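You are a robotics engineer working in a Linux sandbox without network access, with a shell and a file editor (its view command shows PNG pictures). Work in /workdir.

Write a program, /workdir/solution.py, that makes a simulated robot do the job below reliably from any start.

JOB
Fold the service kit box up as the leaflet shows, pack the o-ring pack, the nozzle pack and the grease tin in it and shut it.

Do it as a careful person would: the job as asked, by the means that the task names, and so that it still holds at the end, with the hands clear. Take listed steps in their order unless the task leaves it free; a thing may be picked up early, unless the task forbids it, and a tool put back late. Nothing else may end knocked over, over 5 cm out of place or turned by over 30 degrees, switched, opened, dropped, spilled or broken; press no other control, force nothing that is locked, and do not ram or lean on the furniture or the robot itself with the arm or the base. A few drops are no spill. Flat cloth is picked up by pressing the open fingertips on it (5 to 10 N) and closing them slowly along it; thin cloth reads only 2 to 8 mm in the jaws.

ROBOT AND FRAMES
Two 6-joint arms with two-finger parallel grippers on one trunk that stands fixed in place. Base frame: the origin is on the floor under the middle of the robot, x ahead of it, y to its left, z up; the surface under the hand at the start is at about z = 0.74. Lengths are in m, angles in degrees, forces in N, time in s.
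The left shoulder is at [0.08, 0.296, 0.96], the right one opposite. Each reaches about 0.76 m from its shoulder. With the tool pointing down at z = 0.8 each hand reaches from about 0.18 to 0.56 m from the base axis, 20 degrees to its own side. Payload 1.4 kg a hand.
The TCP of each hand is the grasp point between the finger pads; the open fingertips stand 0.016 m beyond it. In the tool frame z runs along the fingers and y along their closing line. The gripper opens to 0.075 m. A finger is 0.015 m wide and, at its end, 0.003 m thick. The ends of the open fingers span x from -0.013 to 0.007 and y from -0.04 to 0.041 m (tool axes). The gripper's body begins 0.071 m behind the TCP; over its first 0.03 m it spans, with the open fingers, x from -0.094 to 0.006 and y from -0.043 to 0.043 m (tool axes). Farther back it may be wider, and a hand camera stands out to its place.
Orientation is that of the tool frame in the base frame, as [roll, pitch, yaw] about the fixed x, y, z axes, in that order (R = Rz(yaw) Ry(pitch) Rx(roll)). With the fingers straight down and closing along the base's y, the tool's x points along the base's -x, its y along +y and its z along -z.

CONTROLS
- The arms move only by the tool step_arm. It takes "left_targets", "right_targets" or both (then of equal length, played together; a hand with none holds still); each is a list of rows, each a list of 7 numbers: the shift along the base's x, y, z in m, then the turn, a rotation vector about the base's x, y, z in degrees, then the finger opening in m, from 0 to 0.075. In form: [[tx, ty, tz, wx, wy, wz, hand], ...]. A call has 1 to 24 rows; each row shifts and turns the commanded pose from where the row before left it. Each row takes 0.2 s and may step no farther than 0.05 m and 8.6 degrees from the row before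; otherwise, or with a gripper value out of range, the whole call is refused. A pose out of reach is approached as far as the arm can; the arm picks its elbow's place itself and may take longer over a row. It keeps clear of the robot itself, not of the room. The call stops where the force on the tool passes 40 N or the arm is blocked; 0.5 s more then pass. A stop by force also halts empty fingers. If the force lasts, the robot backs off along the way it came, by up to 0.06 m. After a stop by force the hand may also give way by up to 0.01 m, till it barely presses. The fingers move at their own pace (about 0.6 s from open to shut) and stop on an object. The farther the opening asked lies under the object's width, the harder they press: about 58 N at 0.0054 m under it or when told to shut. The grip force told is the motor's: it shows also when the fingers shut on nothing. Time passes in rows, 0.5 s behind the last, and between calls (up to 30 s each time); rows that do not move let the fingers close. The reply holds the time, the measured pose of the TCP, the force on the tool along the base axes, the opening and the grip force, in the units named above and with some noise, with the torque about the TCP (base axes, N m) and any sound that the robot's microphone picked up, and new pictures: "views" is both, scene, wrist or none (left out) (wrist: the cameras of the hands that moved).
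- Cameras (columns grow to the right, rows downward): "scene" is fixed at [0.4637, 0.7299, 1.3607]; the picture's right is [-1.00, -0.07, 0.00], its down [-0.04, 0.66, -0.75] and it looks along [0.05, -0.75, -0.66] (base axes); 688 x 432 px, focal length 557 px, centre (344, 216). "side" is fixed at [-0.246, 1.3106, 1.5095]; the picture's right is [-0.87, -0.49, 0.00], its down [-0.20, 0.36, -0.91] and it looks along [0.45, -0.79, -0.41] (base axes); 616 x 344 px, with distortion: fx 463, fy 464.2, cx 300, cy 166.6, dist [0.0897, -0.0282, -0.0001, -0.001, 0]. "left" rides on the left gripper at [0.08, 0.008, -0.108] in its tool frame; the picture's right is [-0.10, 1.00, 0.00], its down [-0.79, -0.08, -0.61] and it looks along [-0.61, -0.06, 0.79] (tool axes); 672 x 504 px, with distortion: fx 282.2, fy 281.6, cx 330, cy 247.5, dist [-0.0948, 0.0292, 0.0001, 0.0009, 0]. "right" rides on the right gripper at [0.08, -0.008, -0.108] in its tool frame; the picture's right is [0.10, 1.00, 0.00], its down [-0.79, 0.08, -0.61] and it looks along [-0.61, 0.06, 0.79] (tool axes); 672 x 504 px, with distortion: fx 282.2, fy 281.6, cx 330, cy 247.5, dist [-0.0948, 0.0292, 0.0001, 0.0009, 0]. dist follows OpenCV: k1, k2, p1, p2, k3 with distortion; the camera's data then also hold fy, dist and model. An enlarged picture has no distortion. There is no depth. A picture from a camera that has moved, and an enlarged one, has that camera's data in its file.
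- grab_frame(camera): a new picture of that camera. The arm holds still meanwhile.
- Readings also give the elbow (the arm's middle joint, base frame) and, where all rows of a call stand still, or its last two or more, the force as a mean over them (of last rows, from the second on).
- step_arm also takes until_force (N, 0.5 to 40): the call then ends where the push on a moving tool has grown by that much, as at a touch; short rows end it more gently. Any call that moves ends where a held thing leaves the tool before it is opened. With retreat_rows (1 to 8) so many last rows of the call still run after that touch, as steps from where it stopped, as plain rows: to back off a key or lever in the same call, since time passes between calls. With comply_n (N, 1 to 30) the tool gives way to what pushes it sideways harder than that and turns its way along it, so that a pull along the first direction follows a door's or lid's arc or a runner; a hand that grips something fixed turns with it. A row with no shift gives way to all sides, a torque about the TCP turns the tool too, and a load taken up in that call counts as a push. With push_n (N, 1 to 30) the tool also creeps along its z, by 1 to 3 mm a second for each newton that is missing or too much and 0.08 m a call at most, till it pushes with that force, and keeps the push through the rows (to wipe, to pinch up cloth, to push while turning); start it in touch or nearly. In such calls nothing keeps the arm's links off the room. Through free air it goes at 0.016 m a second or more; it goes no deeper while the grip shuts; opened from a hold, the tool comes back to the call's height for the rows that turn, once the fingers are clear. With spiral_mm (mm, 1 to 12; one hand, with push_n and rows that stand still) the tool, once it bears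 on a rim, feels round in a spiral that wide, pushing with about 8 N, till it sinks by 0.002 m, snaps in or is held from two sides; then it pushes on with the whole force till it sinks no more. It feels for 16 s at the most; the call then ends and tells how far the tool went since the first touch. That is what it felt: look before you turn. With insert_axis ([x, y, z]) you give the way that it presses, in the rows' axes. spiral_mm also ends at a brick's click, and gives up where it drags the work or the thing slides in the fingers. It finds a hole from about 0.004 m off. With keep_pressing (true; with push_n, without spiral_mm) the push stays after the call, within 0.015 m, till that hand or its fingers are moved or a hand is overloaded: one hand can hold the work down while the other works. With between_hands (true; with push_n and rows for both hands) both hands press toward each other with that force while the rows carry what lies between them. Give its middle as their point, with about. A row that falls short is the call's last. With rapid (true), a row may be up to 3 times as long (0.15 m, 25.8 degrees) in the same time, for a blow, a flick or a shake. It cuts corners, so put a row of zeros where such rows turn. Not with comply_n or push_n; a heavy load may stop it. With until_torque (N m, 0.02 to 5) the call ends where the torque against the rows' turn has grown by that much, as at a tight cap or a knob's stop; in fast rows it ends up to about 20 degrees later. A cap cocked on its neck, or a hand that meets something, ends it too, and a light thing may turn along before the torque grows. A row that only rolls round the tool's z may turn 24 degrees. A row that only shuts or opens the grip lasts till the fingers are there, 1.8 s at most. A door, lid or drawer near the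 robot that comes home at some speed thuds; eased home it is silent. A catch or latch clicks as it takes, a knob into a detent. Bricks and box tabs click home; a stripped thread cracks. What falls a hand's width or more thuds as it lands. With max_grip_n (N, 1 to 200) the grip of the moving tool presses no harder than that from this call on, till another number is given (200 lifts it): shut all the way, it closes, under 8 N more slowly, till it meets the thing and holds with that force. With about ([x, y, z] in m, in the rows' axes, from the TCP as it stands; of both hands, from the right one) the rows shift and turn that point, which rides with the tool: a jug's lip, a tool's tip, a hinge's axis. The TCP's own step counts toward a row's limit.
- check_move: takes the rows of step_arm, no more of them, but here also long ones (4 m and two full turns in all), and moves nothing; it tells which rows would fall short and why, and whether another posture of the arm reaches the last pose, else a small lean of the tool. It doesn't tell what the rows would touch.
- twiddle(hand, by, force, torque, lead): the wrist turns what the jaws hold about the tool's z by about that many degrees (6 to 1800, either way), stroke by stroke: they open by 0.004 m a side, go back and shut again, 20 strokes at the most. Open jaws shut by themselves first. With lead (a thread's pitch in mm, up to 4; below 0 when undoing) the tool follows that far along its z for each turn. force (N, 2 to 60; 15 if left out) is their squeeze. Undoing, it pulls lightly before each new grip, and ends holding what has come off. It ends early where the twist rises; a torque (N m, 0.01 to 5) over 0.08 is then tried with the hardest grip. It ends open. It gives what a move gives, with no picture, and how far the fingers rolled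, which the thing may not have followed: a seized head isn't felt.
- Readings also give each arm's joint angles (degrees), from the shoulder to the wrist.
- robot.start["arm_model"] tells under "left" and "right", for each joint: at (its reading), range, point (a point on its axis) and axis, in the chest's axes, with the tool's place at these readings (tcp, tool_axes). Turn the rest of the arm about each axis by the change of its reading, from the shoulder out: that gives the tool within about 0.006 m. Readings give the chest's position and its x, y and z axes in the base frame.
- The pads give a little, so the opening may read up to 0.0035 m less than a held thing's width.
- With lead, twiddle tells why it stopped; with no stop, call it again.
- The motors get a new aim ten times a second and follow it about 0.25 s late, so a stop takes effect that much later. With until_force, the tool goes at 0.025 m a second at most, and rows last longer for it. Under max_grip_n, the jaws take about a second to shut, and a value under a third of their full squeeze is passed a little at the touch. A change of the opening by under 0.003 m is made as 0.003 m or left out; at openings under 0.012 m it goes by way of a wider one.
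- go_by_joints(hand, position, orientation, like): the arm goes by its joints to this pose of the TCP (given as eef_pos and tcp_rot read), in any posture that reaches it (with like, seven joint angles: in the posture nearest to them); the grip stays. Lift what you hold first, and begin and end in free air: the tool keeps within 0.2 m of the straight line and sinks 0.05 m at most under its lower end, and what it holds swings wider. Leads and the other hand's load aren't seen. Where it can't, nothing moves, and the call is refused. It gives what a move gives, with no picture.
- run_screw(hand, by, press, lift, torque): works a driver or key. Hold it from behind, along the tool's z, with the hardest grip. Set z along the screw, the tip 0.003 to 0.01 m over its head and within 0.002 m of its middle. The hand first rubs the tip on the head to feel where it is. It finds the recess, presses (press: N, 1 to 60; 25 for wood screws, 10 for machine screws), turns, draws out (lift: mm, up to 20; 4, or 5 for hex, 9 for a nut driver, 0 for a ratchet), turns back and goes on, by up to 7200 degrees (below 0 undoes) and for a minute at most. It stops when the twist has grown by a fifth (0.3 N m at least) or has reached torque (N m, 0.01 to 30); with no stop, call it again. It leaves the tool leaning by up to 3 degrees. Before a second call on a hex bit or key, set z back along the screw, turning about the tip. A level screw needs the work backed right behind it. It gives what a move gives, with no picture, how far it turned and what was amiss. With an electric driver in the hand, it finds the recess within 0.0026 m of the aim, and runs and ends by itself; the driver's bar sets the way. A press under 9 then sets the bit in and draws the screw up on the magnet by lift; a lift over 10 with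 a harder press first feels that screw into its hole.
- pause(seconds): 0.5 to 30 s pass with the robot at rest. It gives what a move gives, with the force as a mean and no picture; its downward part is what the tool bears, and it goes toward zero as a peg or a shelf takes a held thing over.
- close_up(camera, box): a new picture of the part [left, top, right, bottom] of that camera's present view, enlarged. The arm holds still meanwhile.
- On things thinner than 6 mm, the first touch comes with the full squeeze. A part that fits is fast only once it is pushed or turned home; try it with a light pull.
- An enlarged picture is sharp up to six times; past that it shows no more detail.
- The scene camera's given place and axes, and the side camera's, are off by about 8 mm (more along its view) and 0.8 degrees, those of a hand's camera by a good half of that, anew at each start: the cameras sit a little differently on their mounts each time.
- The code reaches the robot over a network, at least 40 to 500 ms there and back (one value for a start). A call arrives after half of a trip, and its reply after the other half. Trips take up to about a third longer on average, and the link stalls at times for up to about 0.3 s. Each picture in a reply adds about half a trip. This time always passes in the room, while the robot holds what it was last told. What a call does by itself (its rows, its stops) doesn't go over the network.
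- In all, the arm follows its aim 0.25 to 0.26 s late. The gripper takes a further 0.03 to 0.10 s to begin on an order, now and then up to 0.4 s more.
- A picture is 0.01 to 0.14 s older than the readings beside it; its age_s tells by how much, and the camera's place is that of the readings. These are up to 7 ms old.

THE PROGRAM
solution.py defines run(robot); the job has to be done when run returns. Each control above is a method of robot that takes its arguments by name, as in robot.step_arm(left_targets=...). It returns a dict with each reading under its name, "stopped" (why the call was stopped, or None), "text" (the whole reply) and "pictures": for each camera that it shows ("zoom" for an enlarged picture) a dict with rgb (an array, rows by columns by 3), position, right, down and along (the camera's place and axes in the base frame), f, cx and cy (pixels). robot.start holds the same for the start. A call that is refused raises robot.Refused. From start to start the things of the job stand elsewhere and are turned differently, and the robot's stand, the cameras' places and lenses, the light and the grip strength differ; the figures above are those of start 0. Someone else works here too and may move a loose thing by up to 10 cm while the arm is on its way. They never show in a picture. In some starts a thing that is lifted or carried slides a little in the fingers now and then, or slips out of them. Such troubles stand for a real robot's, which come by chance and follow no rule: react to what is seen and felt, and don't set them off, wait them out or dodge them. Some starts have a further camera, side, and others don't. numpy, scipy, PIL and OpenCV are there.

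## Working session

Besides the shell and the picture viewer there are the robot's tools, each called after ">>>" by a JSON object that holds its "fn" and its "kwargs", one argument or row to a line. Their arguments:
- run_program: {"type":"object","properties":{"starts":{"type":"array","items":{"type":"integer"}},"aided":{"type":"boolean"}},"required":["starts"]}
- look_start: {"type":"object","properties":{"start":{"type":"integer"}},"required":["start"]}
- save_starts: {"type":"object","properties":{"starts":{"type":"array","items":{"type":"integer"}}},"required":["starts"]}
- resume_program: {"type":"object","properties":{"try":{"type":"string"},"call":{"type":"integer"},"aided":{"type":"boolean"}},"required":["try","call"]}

Start 0 reads:
time_s: 0.0
left_eef_pos: [0.3184, 0.2388, 1.0047]
left_tcp_rot: [179.9, 0.9, 179.7]
left_contact_force: [-1.1, 0.6, -0.4]
left_ft_torque: [0.04, -0.01, 0.0]
left_opening: 0.075
left_grip_force: 0.1
left_joint angles: [11.6, 7.4, 0.0, 90.9, 80.8, 90.2, 11.3]
left_elbow: [0.1129, 0.2889, 1.222]
right_eef_pos: [0.285, -0.4288, 0.9736]
right_tcp_rot: [179.5, -0.5, 179.2]
right_contact_force: [0.3, 0.7, 0.7]
right_ft_torque: [0.02, -0.01, 0.02]
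right_opening: 0.075
right_grip_force: 0.0
right_joint angles: [-25.8, 6.3, 0.0, 99.4, 74.9, 89.8, -25.0]
right_elbow: [0.1039, -0.3209, 1.222]
chest position: [-0.0001, -0.0, 0.9601]
chest axes: [[1.0, 0.0004, 0.0], [-0.0004, 1.0, 0.0], [0.0, 0.0, 1.0]]
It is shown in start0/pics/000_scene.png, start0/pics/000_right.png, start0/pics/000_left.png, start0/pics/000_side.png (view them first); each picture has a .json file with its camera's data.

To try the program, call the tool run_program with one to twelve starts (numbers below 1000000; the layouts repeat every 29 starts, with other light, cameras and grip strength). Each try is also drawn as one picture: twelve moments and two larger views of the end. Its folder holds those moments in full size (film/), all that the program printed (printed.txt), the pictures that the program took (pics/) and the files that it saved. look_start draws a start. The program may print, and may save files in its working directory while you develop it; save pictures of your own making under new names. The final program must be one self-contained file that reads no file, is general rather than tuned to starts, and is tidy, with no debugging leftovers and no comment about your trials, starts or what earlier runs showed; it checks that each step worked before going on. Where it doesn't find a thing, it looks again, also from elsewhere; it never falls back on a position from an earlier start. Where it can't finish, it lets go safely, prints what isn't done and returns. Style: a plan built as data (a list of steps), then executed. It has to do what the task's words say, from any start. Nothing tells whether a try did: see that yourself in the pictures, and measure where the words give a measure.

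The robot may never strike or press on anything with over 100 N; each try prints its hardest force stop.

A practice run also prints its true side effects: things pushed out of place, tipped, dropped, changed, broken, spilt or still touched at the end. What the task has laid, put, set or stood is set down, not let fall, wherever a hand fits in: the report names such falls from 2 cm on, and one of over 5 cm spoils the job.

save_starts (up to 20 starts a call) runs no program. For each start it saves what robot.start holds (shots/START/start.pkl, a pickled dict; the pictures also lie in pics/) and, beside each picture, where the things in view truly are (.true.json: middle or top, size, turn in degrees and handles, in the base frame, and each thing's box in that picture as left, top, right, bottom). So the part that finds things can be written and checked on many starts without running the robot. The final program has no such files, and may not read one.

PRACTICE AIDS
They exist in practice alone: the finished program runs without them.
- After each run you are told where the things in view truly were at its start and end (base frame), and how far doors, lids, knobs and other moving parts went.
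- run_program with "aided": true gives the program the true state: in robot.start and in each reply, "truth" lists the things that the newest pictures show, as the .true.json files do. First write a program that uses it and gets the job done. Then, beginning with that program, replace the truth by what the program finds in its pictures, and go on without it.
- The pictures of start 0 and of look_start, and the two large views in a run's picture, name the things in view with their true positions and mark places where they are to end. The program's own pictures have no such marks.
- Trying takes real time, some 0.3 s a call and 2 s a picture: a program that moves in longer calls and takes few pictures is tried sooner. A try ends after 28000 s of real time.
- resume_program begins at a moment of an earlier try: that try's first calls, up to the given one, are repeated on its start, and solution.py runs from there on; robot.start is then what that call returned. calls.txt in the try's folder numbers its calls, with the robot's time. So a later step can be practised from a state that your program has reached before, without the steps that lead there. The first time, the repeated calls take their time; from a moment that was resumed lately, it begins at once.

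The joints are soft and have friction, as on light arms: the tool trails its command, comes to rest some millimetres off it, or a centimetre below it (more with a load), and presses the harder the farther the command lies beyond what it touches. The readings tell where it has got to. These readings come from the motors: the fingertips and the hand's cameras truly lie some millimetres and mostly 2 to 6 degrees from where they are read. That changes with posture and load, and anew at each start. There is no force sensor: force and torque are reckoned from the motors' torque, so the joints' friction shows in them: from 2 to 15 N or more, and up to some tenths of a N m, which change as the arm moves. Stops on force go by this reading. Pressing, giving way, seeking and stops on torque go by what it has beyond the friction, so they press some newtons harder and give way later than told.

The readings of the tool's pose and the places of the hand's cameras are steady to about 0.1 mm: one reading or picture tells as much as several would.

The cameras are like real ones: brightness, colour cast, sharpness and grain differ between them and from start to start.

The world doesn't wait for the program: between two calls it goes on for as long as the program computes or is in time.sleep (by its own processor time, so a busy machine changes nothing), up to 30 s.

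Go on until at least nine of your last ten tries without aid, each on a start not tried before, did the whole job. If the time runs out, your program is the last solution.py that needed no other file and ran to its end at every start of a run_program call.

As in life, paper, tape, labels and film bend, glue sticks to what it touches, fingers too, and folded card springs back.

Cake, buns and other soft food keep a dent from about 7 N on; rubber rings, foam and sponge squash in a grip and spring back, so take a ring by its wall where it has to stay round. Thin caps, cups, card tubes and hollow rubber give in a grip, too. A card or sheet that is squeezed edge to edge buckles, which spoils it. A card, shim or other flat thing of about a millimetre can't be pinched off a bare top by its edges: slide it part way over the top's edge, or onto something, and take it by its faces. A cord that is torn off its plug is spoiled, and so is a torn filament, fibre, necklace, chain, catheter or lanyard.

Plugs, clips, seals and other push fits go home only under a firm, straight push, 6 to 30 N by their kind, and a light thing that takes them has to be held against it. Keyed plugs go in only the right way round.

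```bash
cd /workdir; ls -laR . | head -50; cat start0/pics/*.json; nproc; free -g; python3 -c "import cv2, scipy, numpy, sys; print(cv2.__version__, scipy.__version__, numpy.__version__, sys.version)"
```

```text
.:
total 16
drwxr-xr-x  4 agent agent 4096 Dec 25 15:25 .
drwxr-xr-x 22 root  root  4096 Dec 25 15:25 ..
drwxr-xr-x  2 agent agent 4096 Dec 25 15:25 pics
drwxr-xr-x  3 agent agent 4096 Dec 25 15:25 start0

./pics:
total 8
drwxr-xr-x 2 agent agent 4096 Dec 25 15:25 .
drwxr-xr-x 4 agent agent 4096 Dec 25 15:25 ..

./start0:
total 12
drwxr-xr-x 3 agent agent 4096 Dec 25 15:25 .
drwxr-xr-x 4 agent agent 4096 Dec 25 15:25 ..
drwxr-xr-x 2 agent agent 4096 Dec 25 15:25 pics

./start0/pics:
total 1800
drwxr-xr-x 2 agent agent   4096 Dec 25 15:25 .
drwxr-xr-x 3 agent agent   4096 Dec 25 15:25 ..
-rw-r--r-- 1 agent agent    277 Jan  1  1970 000_left.json
-rw-r--r-- 1 agent agent 510358 Jan  1  1970 000_left.png
-rw-r--r-- 1 agent agent    275 Jan  1  1970 000_right.json
-rw-r--r-- 1 agent agent 511118 Jan  1  1970 000_right.png
-rw-r--r-- 1 agent agent    198 Jan  1  1970 000_scene.json
-rw-r--r-- 1 agent agent 435978 Jan  1  1970 000_scene.png
-rw-r--r-- 1 agent agent    278 Jan  1  1970 000_side.json
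-rw-r--r-- 1 agent agent 353603 Jan  1  1970 000_side.png
{"position": [0.2372, 0.2469, 1.1124], "right": [0.1032, 0.9946, 0.0032], "down": [0.7772, -0.0826, 0.6237], "along": [0.6207, -0.0619, -0.7816], "f": 282.2, "cx": 330.0, "cy": 247.5, "fy": 281.6, "dist": [-0.0948, 0.0292, 0.0001, 0.0009, 0], "model": "radial", "age_s": 0.046}{"position": [0.2055, -0.4356, 1.0819], "right": [-0.0819, 0.9966, 0.0093], "down": [0.7938, 0.0597, 0.6053], "along": [0.6026, 0.057, -0.796], "f": 282.2, "cx": 330.0, "cy": 247.5, "fy": 281.6, "dist": [-0.0948, 0.0292, 0.0001, 0.0009, 0], "model": "radial", "age_s": 0.032}{"position": [0.4637, 0.7299, 1.3607], "right": [-0.9977, -0.068, 0.0], "down": [-0.0447, 0.6569, -0.7527], "along": [0.0511, -0.7509, -0.6584], "f": 557.0, "cx": 344.0, "cy": 216.0, "age_s": 0.047}{"position": [-0.246, 1.3106, 1.5095], "right": [-0.8708, -0.4917, 0.0], "down": [-0.2032, 0.3599, -0.9106], "along": [0.4477, -0.7929, -0.4133], "f": 463.0, "cx": 300.0, "cy": 166.6, "fy": 464.2, "dist": [0.0897, -0.0282, -0.0001, -0.001, 0], "model": "radial", "age_s": 0.032}2
               total        used        free      shared  buff/cache   available
Mem:               3           0           3           0           0           3
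Swap:              0           0           0
4.12.0 1.16.1 2.3.5 3.13.15 (main, Aug  5 2026, 12:25:43) [GCC 15.3.0]
```

View /workdir/start0/pics/000_scene.png

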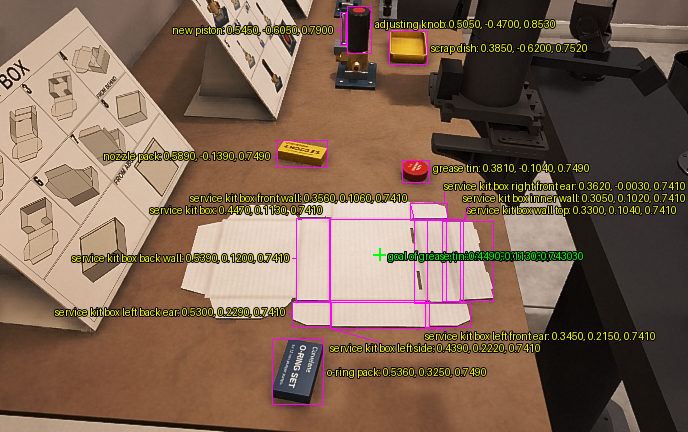

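View /workdir/start0/pics/000_right.png

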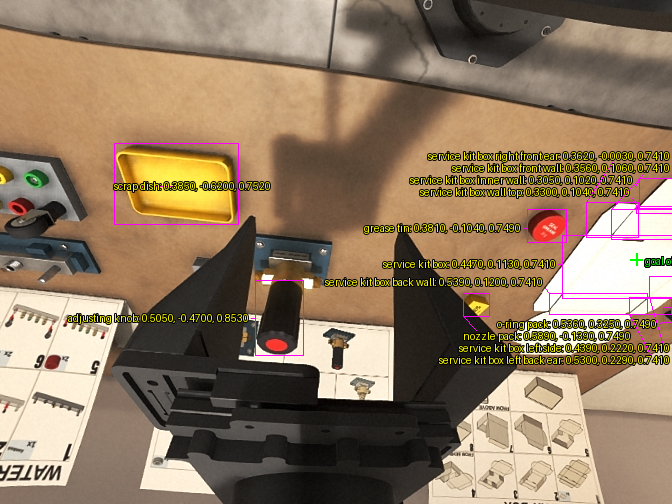

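View /workdir/start0/pics/000_left.png

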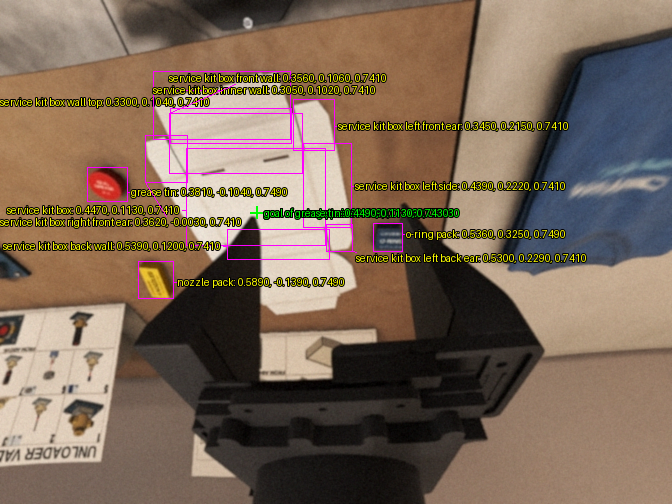

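View /workdir/start0/pics/000_side.png

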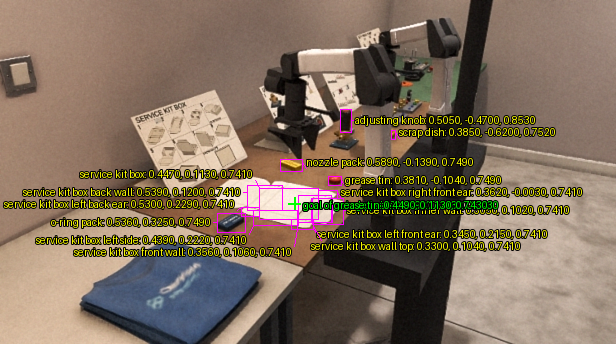

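>>> {"fn": "save_starts", "kwargs": {
  "starts": [0,1,2,3,4,5,6,7,8,9,10,11,12,13,14,15,16,17,18,19]
}}

```text
shots/0: start.pkl, pics/000_scene.true.json, pics/000_right.true.json, pics/000_left.true.json, pics/000_side.true.json
shots/1: start.pkl, pics/000_scene.true.json, pics/000_right.true.json, pics/000_left.true.json, pics/000_side.true.json
shots/2: start.pkl, pics/000_scene.true.json, pics/000_right.true.json, pics/000_left.true.json, pics/000_side.true.json
shots/3: start.pkl, pics/000_scene.true.json, pics/000_right.true.json, pics/000_left.true.json, pics/000_side.true.json
shots/4: start.pkl, pics/000_scene.true.json, pics/000_right.true.json, pics/000_left.true.json, pics/000_side.true.json
shots/5: start.pkl, pics/000_scene.true.json, pics/000_right.true.json, pics/000_left.true.json, pics/000_side.true.json
shots/6: start.pkl, pics/000_scene.true.json, pics/000_right.true.json, pics/000_left.true.json, pics/000_side.true.json
shots/7: start.pkl, pics/000_scene.true.json, pics/000_right.true.json, pics/000_left.true.json, pics/000_side.true.json
shots/8: start.pkl, pics/000_scene.true.json, pics/000_right.true.json, pics/000_left.true.json, pics/000_side.true.json
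shots/9: start.pkl, pics/000_scene.true.json, pics/000_right.true.json, pics/000_left.true.json, pics/000_side.true.json
shots/10: start.pkl, pics/000_scene.true.json, pics/000_right.true.json, pics/000_left.true.json, pics/000_side.true.json
shots/11: start.pkl, pics/000_scene.true.json, pics/000_right.true.json, pics/000_left.true.json, pics/000_side.true.json
shots/12: start.pkl, pics/000_scene.true.json, pics/000_right.true.json, pics/000_left.true.json, pics/000_side.true.json
shots/13: start.pkl, pics/000_scene.true.json, pics/000_right.true.json, pics/000_left.true.json, pics/000_side.true.json
shots/14: start.pkl, pics/000_scene.true.json, pics/000_right.true.json, pics/000_left.true.json, pics/000_side.true.json
shots/15: start.pkl, pics/000_scene.true.json, pics/000_right.true.json, pics/000_left.true.json, pics/000_side.true.json
shots/16: start.pkl, pics/000_scene.true.json, pics/000_right.true.json, pics/000_left.true.json, pics/000_side.true.json
shots/17: start.pkl, pics/000_scene.true.json, pics/000_right.true.json, pics/000_left.true.json, pics/000_side.true.json
shots/18: start.pkl, pics/000_scene.true.json, pics/000_right.true.json, pics/000_left.true.json, pics/000_side.true.json
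shots/19: start.pkl, pics/000_scene.true.json, pics/000_right.true.json, pics/000_left.true.json, pics/000_side.true.json
```

```bash
cd /workdir; cat > solution.py <<'EOF'
import numpy as np
from PIL import Image
def run(robot):
    s = robot.start
    print({k:(v if k not in('pictures',) else list(v)) for k,v in s.items()})
    print(dir(robot))
    r = robot.close_up(camera="side", box=[120,85,255,175])
    print(r.keys()); print(r['text'])
    r = robot.close_up(camera="scene", box=[0,0,200,170])
    r = robot.close_up(camera="scene", box=[0,150,200,330])
    r = robot.close_up(camera="scene", box=[170,190,350,340])
    r = robot.close_up(camera="scene", box=[330,190,510,340])
    r = robot.close_up(camera="right", box=[420,370,600,504])
EOF
```

```text
(no output)
```

>>> {"fn": "run_program", "kwargs": {
  "starts": [0],
  "aided": true
}}

```text
start 0: the program ran to its end; ended at 1 s after 6 calls; force stops 0; side effects: none; picture: runs/002_start0/film.png
truly, at the start (base frame, m): service kit box middle [0.447, 0.113, 0.741], turned -86.0 degrees; o-ring pack middle [0.536, 0.325, 0.749], turned 83.0 degrees; service kit box inside top [0.449, 0.113, 0.743], turned -86.0 degrees; nozzle pack middle [0.589, -0.139, 0.749], turned 167.0 degrees; grease tin middle [0.381, -0.104, 0.749], turned 69.0 degrees; adjusting knob middle [0.505, -0.47, 0.853], turned -90.0 degrees; service kit box left front ear middle [0.345, 0.215, 0.741], turned to -0.0 degrees (shut 90.0, open 0.0); service kit box left side middle [0.439, 0.222, 0.741], turned to 0.0 degrees (shut 90.0, open 0.0); service kit box wall top middle [0.33, 0.104, 0.741], turned to -0.0 degrees (shut 90.0, open 0.0); service kit box inner wall middle [0.305, 0.102, 0.741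], turned to 0.0 degrees (shut 90.0, open 0.0); service kit box front wall middle [0.356, 0.106, 0.741], turned to -0.0 degrees (shut 90.0, open 0.0); scrap dish middle [0.385, -0.62, 0.752], turned -90.0 degrees; service kit box left back ear middle [0.53, 0.229, 0.741], turned to 0.0 degrees (shut 90.0, open 0.0); service kit box right front ear middle [0.362, -0.003, 0.741], turned to -0.0 degrees (shut 90.0, open 0.0); service kit box back wall middle [0.539, 0.12, 0.741], turned to -0.0 degrees (shut 90.0, open 0.0); new piston middle [0.545, -0.605, 0.79], turned -90.0 degrees
truly, at the end (base frame, m): service kit box middle [0.447, 0.113, 0.741], turned -86.0 degrees; o-ring pack middle [0.536, 0.325, 0.749], turned 83.0 degrees; service kit box inside top [0.449, 0.113, 0.743], turned -86.0 degrees; nozzle pack middle [0.589, -0.139, 0.749], turned 167.0 degrees; grease tin middle [0.381, -0.104, 0.749], turned 69.0 degrees; adjusting knob middle [0.505, -0.47, 0.853], turned -90.0 degrees; service kit box left front ear middle [0.345, 0.215, 0.741], turned to -0.0 degrees (shut 90.0, open 0.0); service kit box left side middle [0.439, 0.222, 0.741], turned to 0.0 degrees (shut 90.0, open 0.0); service kit box wall top middle [0.33, 0.104, 0.741], turned to -0.0 degrees (shut 90.0, open 0.0); service kit box inner wall middle [0.305, 0.102, 0.741], turned to 0.0 degrees (shut 90.0, open 0.0); service kit box front wall middle [0.356, 0.106, 0.741], turned to -0.0 degrees (shut 90.0, open 0.0); scrap dish middle [0.385, -0.62, 0.752], turned -90.0 degrees; service kit box left back ear middle [0.53, 0.229, 0.741], turned to 0.0 degrees (shut 90.0, open 0.0); service kit box right front ear middle [0.362, -0.003, 0.741], turned to -0.0 degrees (shut 90.0,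 open 0.0); service kit box back wall middle [0.539, 0.12, 0.741], turned to -0.0 degrees (shut 90.0, open 0.0); new piston middle [0.545, -0.605, 0.79], turned -90.0 degrees
truly, parts that move: service kit box left front ear turns from 90 (shut) to 0 (open) degrees: -0 at the start, -0 to -0 on the way, -0 at the end; service kit box left side turns from 90 (shut) to 0 (open) degrees: 0 at the start, 0 to 0 on the way, 0 at the end; service kit box wall top turns from 90 (shut) to 0 (open) degrees: -0 at the start, -0 to -0 on the way, -0 at the end; service kit box inner wall turns from 90 (shut) to 0 (open) degrees: 0 at the start, 0 to 0 on the way, 0 at the end; service kit box front wall turns from 90 (shut) to 0 (open) degrees: -0 at the start, -0 to -0 on the way, -0 at the end; service kit box left back ear turns from 90 (shut) to 0 (open) degrees: 0 at the start, 0 to 0 on the way, 0 at the end; service kit box right front ear turns from 90 (shut) to 0 (open) degrees: -0 at the start, -0 to -0 on the way, -0 at the end; service kit box back wall turns from 90 (shut) to 0 (open) degrees: -0 at the start, -0 to -0 on the way, -0 at the end
'pivot': [0.39, -0.001, 0.741], 'now': -0.0, 'shut_open': [90.0, 0.0]}, {'name': 'service kit box back wall', 'centre': [0.539, 0.12, 0.741], 'moves': 'turns', 'axis': [0.08, -1.0, 0.0], 'pivot': [0.516, 0.119, 0.741], 'now': -0.0, 'shut_open': [90.0, 0.0]}, {'name': 'new piston', 'centre': [0.545, -0.605, 0.79], 'size': [0.015, 0.015, 0.095], 'yaw': -90.0, 'tilt': 0, 'foot_top_z': [0.743, 0.838]}], 'pictures': ['scene', 'right', 'left', 'side'], 'arm_model': {'left': {'at': [11.62, 7.41, 0.0, 90.9, 80.84, 90.24, 11.3], 'range': [[-148.0, 173.0], [-88.0, 118.0], [0.0, 0.0], [2.0, 175.0], [-88.0, 88.0], [2.0, 178.0], [-118.0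, 118.0]], 'point': [[0.06, 0.3, -0.0409], [0.0796, 0.2959, 0.0], [0.0796, 0.2959, 0.0], [0.1129, 0.2891, 0.2618], [0.3589, 0.2385, 0.2858], [0.3987, 0.2304, 0.2123], [0.3605, 0.2384, 0.1765]], 'axis': [[0.0, 0.0, -1.0], [0.2014, 0.9795, 0.0], [0.0, 0.0, 0.0], [0.2014, 0.9795, 0.0], [0.2014, 0.9795, 0.0], [0.9794, -0.2014, 0.0148], [-0.0154, -0.0011, 0.9999]], 'slides': [False, False, False, False, False, False, False], 'tcp': [0.3185, 0.2387, 0.0448], 'tool_axes': [[-0.9999, 0.0056, -0.0154], [0.0055, 1.0, 0.0012], [0.0154, 0.0011, -0.9999]]}, 'right': {'at': [-25.85, 6.35, 0.0, 99.38, 74.95, 89.81, -24.99], 'range': [[-148.0, 173.0], [-88.0, 118.0], [0.0, 0.0], [2.0, 175.0], [-88.0, 88.0], [2.0, 178.0], [-118.0, 118.0]], 'point': [[0.06, -0.3, -0.0409], [0.078, -0.3087, 0.0], [0.078, -0.3087, 0.0], [0.1043, -0.3214, 0.2624], [0.3312, -0.4313, 0.2537], [0.3659, -0.4482, 0.1793], [0.33, -0.4307, 0.1444]], 'axis': [[0.0, 0.0, 1.0], [0.436, 0.9, 0.0], [0.0, 0.0, 0.0], [0.436, 0.9, 0.0], [0.436, 0.9, 0.0], [-0.8999, 0.4359, 0.0118], [-0.0091, 0.0081, -0.9999]], 'slides': [False, False, False, False, False, False, False], 'tcp': [0.2848, -0.429, 0.0138], 'tool_axes': [[-0.9998, 0.0149, 0.0093], [0.015, 0.9999, 0.008], [-0.0091, 0.0081, -0.9999]]}}}
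['Refused', '__class__', '__delattr__', '__dict__', '__dir__', '__doc__', '__eq__', '__firstlineno__', '__format__', '__ge__', '__getattr__', '__getattribute__', '__getstate__', '__gt__', '__hash__', '__init__', '__init_subclass__', '__le__', '__lt__', '__module__', '__ne__', '__new__', '__reduce__', '__reduce_ex__', '__repr__', '__setattr__', '__sizeof__', '__static_attributes__', '__str__', '__subclasshook__', '__weakref__', '_answer', '_n', 'start']
dict_keys(['stopped', 'text', '3.88 times; it has an f, cx and cy of its own', 'truth', 'pictures'])
3.88 times; it has an f, cx and cy of its own
```

```bash
cd /workdir; ls -R runs | head -60; cat runs/002_start0/printed.txt | head -c 7000; echo; cat shots/0/pics/000_scene.true.json
```

```text
runs:
002_start0

runs/002_start0:
calls.txt
film
film.png
pics
printed.txt
solution.py

runs/002_start0/film:
00_0s.png
01_0s.png
02_0s.png
03_0s.png
04_0s.png
05_0s.png
06_1s.png
07_1s.png
08_1s.png
09_1s.png
10_1s.png
11_1s.png

runs/002_start0/pics:
000_left.json
000_left.png
000_right.json
000_right.png
000_scene.json
000_scene.png
000_side.json
000_side.png
001_zoom.json
001_zoom.png
002_zoom.json
002_zoom.png
003_zoom.json
003_zoom.png
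004_zoom.json
004_zoom.png
005_zoom.json
005_zoom.png
006_zoom.json
006_zoom.png
{'stopped': None, 'text': 'time_s: 0.0\nleft_eef_pos: [0.3184, 0.2388, 1.0047]\nleft_tcp_rot: [179.9, 0.9, 179.7]\nleft_contact_force: [-1.1, 0.6, -0.4]\nleft_ft_torque: [0.04, -0.01, 0.0]\nleft_opening: 0.075\nleft_grip_force: 0.1\nleft_joint angles: [11.6, 7.4, 0.0, 90.9, 80.8, 90.2, 11.3]\nleft_elbow: [0.1129, 0.2889, 1.222]\nright_eef_pos: [0.285, -0.4288, 0.9736]\nright_tcp_rot: [179.5, -0.5, 179.2]\nright_contact_force: [0.3, 0.7, 0.7]\nright_ft_torque: [0.02, -0.01, 0.02]\nright_opening: 0.075\nright_grip_force: 0.0\nright_joint angles: [-25.8, 6.3, 0.0, 99.4, 74.9, 89.8, -25.0]\nright_elbow: [0.1039, -0.3209, 1.222]\nchest position: [-0.0001, -0.0, 0.9601]\nchest axes: [[1.0, 0.0004, 0.0], [-0.0004, 1.0, 0.0], [0.0, 0.0, 1.0]]', 'time_s': 0.0, 'left_eef_pos': [0.3184, 0.2388, 1.0047], 'left_tcp_rot': [179.9, 0.9, 179.7], 'left_contact_force': [-1.1, 0.6, -0.4], 'left_ft_torque': [0.04, -0.01, 0.0], 'left_opening': 0.075, 'left_grip_force': 0.1, 'left_joint angles': [11.6, 7.4, 0.0, 90.9, 80.8, 90.2, 11.3], 'left_elbow': [0.1129, 0.2889, 1.222], 'right_eef_pos': [0.285, -0.4288, 0.9736], 'right_tcp_rot': [179.5, -0.5, 179.2], 'right_contact_force': [0.3, 0.7, 0.7], 'right_ft_torque': [0.02, -0.01, 0.02], 'right_opening': 0.075, 'right_grip_force': 0.0, 'right_joint angles': [-25.8, 6.3, 0.0, 99.4, 74.9, 89.8, -25.0], 'right_elbow': [0.1039, -0.3209, 1.222], 'chest position': [-0.0001, -0.0, 0.9601], 'chest axes': [[1.0, 0.0004, 0.0], [-0.0004, 1.0, 0.0], [0.0, 0.0, 1.0]], 'truth': [{'name': 'service kit box', 'centre': [0.447, 0.113, 0.741], 'size': [0.173, 0.138, 0.003], 'yaw': -86.0, 'tilt': 0, 'foot_top_z': [0.74, 0.743]}, {'name': 'o-ring pack', 'centre': [0.536, 0.325, 0.749], 'size':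 [0.075, 0.045, 0.018], 'yaw': 83.0, 'tilt': 0, 'foot_top_z': [0.74, 0.758]}, {'name': 'service kit box inside', 'top': [0.449, 0.113, 0.743], 'size': [0.146, 0.101], 'yaw': -86.0}, {'name': 'nozzle pack', 'centre': [0.589, -0.139, 0.749], 'size': [0.085, 0.036, 0.019], 'yaw': 167.0, 'tilt': 0, 'foot_top_z': [0.74, 0.759]}, {'name': 'grease tin', 'centre': [0.381, -0.104, 0.749], 'size': [0.047, 0.047, 0.018], 'yaw': 69.0, 'tilt': 0, 'foot_top_z': [0.74, 0.758]}, {'name': 'adjusting knob', 'centre': [0.505, -0.47, 0.853], 'size': [0.051, 0.051, 0.086], 'yaw': -90.0, 'tilt': 0, 'foot_top_z': [0.81, 0.896]}, {'name': 'service kit box left front ear', 'centre': [0.345, 0.215, 0.741], 'handles': [[0.324, 0.204, 0.741]], 'moves': 'turns', 'axis': [-0.08, 1.0, 0.0], 'pivot': [0.373, 0.218, 0.741], 'now': -0.0, 'shut_open': [90.0, 0.0]}, {'name': 'service kit box left side', 'centre': [0.439, 0.222, 0.741], 'moves': 'turns', 'axis': [1.0, 0.08, 0.0], 'pivot': [0.441, 0.2, 0.741], 'now': 0.0, 'shut_open': [90.0, 0.0]}, {'name': 'service kit box wall top', 'centre': [0.33, 0.104, 0.741], 'moves': 'turns', 'axis': [-0.08, 1.0, 0.0], 'pivot': [0.334, 0.104, 0.741], 'now': -0.0, 'shut_open': [90.0, 0.0]}, {'name': 'service kit box inner wall', 'centre': [0.305, 0.102, 0.741], 'handles': [[0.291, 0.101, 0.741]], 'moves': 'turns', 'axis': [-0.08, 1.0, 0.0], 'pivot': [0.327, 0.104, 0.741], 'now': 0.0, 'shut_open': [90.0, 0.0]}, {'name': 'service kit box front wall', 'centre': [0.356, 0.106, 0.741], 'moves': 'turns', 'axis': [-0.08, 1.0, 0.0], 'pivot': [0.378, 0.108, 0.741], 'now': -0.0, 'shut_open': [90.0, 0.0]}, {'name': 'scrap dish', 'centre': [0.385, -0.62, 0.752], 'size': [0.14, 0.09, 0.025], 'yaw': -90.0, 'tilt': 0, 'foot_top_z': [0.74, 0.765]}, {'name': 'service kit box left back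 ear', 'centre': [0.53, 0.229, 0.741], 'handles': [[0.55, 0.221, 0.741]], 'moves': 'turns', 'axis': [0.08, -1.0, 0.0], 'pivot': [0.504, 0.228, 0.741], 'now': 0.0, 'shut_open': [90.0, 0.0]}, {'name': 'service kit box right front ear', 'centre': [0.362, -0.003, 0.741], 'handles': [[0.339, 0.0, 0.741]], 'moves': 'turns', 'axis': [-0.08, 1.0, 0.0], 'pivot': [0.39, -0.001, 0.741], 'now': -0.0, 'shut_open': [90.0, 0.0]}, {'name': 'service kit box back wall', 'centre': [0.539, 0.12, 0.741], 'moves': 'turns', 'axis': [0.08, -1.0, 0.0], 'pivot': [0.516, 0.119, 0.741], 'now': -0.0, 'shut_open': [90.0, 0.0]}, {'name': 'new piston', 'centre': [0.545, -0.605, 0.79], 'size': [0.015, 0.015, 0.095], 'yaw': -90.0, 'tilt': 0, 'foot_top_z': [0.743, 0.838]}], 'pictures': ['scene', 'right', 'left', 'side'], 'arm_model': {'left': {'at': [11.62, 7.41, 0.0, 90.9, 80.84, 90.24, 11.3], 'range': [[-148.0, 173.0], [-88.0, 118.0], [0.0, 0.0], [2.0, 175.0], [-88.0, 88.0], [2.0, 178.0], [-118.0, 118.0]], 'point': [[0.06, 0.3, -0.0409], [0.0796, 0.2959, 0.0], [0.0796, 0.2959, 0.0], [0.1129, 0.2891, 0.2618], [0.3589, 0.2385, 0.2858], [0.3987, 0.2304, 0.2123], [0.3605, 0.2384, 0.1765]], 'axis': [[0.0, 0.0, -1.0], [0.2014, 0.9795, 0.0], [0.0, 0.0, 0.0], [0.2014, 0.9795, 0.0], [0.2014, 0.9795, 0.0], [0.9794, -0.2014, 0.0148], [-0.0154, -0.0011, 0.9999]], 'slides': [False, False, False, False, False, False, False], 'tcp': [0.3185, 0.2387, 0.0448], 'tool_axes': [[-0.9999, 0.0056, -0.0154], [0.0055, 1.0, 0.0012], [0.0154, 0.0011, -0.9999]]}, 'right': {'at': [-25.85, 6.35, 0.0, 99.38, 74.95, 89.81, -24.99], 'range': [[-148.0, 173.0], [-88.0, 118.0], [0.0, 0.0], [2.0, 175.0], [-88.0, 88.0], [2.0, 178.0], [-118.0, 118.0]], 'point': [[0.06, -0.3, -0.0409], [0.078, -0.3087, 0.0], [0.078, -0.3087, 0.0], [0.1043, -0.3214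, 0.2624], [0.3312, -0.4313, 0.2537], [0.3659, -0.4482, 0.1793], [0.33, -0.4307, 0.1444]], 'axis': [[0.0, 0.0, 1.0], [0.436, 0.9, 0.0], [0.0, 0.0, 0.0], [0.436, 0.9, 0.0], [0.436, 0.9, 0.0], [-0.8999, 0.4359, 0.0118], [-0.0091, 0.0081, -0.9999]], 'slides': [False, False, False, False, False, False, False], 'tcp': [0.2848, -0.429, 0.0138], 'tool_axes': [[-0.9998, 0.0149, 0.0093], [0.015, 0.9999, 0.008], [-0.0091, 0.0081, -0.9999]]}}}
['Refused', '__class__', '__delattr__', '__dict__', '__dir__', '__doc__', '__eq__', '__firstlineno__', '__format__', '__ge__', '__getattr__', '__getattribute__', '__getstate__', '__gt__', '__hash__', '__init__', '__init_subclass__', '__le__', '__lt__', '__module__', '__ne__', '__new__', '__reduce__', '__reduce_ex__', '__repr__', '__setattr__', '__sizeof__', '__static_attributes__', '__str__', '__subclasshook__', '__weakref__', '_answer', '_n', 'start']
dict_keys(['stopped', 'text', '3.88 times; it has an f, cx and cy of its own', 'truth', 'pictures'])
3.88 times; it has an f, cx and cy of its own

{"time_s": 0.0, "things": [{"name": "service kit box", "centre": [0.447, 0.113, 0.741], "size": [0.173, 0.138, 0.003], "yaw": -86.0, "tilt": 0, "foot_top_z": [0.74, 0.743], "box": [329, 219, 427, 302]}, {"name": "o-ring pack", "centre": [0.536, 0.325, 0.749], "size": [0.075, 0.045, 0.018], "yaw": 83.0, "tilt": 0, "foot_top_z": [0.74, 0.758], "box": [272, 339, 323, 404]}, {"name": "service kit box inside", "top": [0.449, 0.113, 0.743], "size": [0.146, 0.101], "yaw": -86.0}, {"name": "nozzle pack", "centre": [0.589, -0.139, 0.749], "size": [0.085, 0.036, 0.019], "yaw": 167.0, "tilt": 0, "foot_top_z": [0.74, 0.759], "box": [277, 140, 327, 167]}, {"name": "grease tin", "centre": [0.381, -0.104, 0.749], "size": [0.047, 0.047, 0.018], "yaw": 69.0, "tilt":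 0, "foot_top_z": [0.74, 0.758], "box": [402, 160, 429, 182]}, {"name": "adjusting knob", "centre": [0.505, -0.47, 0.853], "size": [0.051, 0.051, 0.086], "yaw": -90.0, "tilt": 0, "foot_top_z": [0.81, 0.896], "box": [347, 6, 371, 53]}, {"name": "service kit box left front ear", "centre": [0.345, 0.215, 0.741], "handles": [[0.324, 0.204, 0.741]], "moves": "turns", "axis": [-0.08, 1.0, 0.0], "pivot": [0.373, 0.218, 0.741], "now": -0.0, "shut_open": [90.0, 0.0], "box": [425, 303, 470, 327]}, {"name": "service kit box left side", "centre": [0.439, 0.222, 0.741], "moves": "turns", "axis": [1.0, 0.08, 0.0], "pivot": [0.441, 0.2, 0.741], "now": 0.0, "shut_open": [90.0, 0.0], "box": [330, 300, 429, 328]}, {"name": "service kit box wall top", "centre": [0.33, 0.104, 0.741], "moves": "turns", "axis": [-0.08, 1.0, 0.0], "pivot": [0.334, 0.104, 0.741], "now": -0.0, "shut_open": [90.0, 0.0], "box": [442, 221, 463, 301]}, {"name": "service kit box inner wall", "centre": [0.305, 0.102, 0.741], "handles": [[0.291, 0.101, 0.741]], "moves": "turns", "axis": [-0.08, 1.0, 0.0], "pivot": [0.327, 0.104, 0.741], "now": 0.0, "shut_open": [90.0, 0.0], "box": [446, 221, 493, 301]}, {"name": "service kit box front wall", "centre": [0.356, 0.106, 0.741], "moves": "turns", "axis": [-0.08, 1.0, 0.0], "pivot": [0.378, 0.108, 0.741], "now": -0.0, "shut_open": [90.0, 0.0], "box": [414, 219, 460, 303]}, {"name": "scrap dish", "centre": [0.385, -0.62, 0.752], "size": [0.14, 0.09, 0.025], "yaw": -90.0, "tilt": 0, "foot_top_z": [0.74, 0.765], "box": [389, 31, 427, 64]}, {"name": "service kit box left back ear", "centre": [0.53, 0.229, 0.741], "handles": [[0.55, 0.221, 0.741]], "moves": "turns", "axis": [0.08, -1.0, 0.0], "pivot": [0.504, 0.228, 0.741], "now": 0.0, "shut_open": [90.0, 0.0], "box": [292, 302,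 331, 326]}, {"name": "service kit box right front ear", "centre": [0.362, -0.003, 0.741], "handles": [[0.339, 0.0, 0.741]], "moves": "turns", "axis": [-0.08, 1.0, 0.0], "pivot": [0.39, -0.001, 0.741], "now": -0.0, "shut_open": [90.0, 0.0], "box": [410, 203, 447, 220]}, {"name": "service kit box back wall", "centre": [0.539, 0.12, 0.741], "moves": "turns", "axis": [0.08, -1.0, 0.0], "pivot": [0.516, 0.119, 0.741], "now": -0.0, "shut_open": [90.0, 0.0], "box": [296, 218, 330, 301]}, {"name": "new piston", "centre": [0.545, -0.605, 0.79], "size": [0.015, 0.015, 0.095], "yaw": -90.0, "tilt": 0, "foot_top_z": [0.743, 0.838], "box": [340, 12, 346, 45]}]}
```

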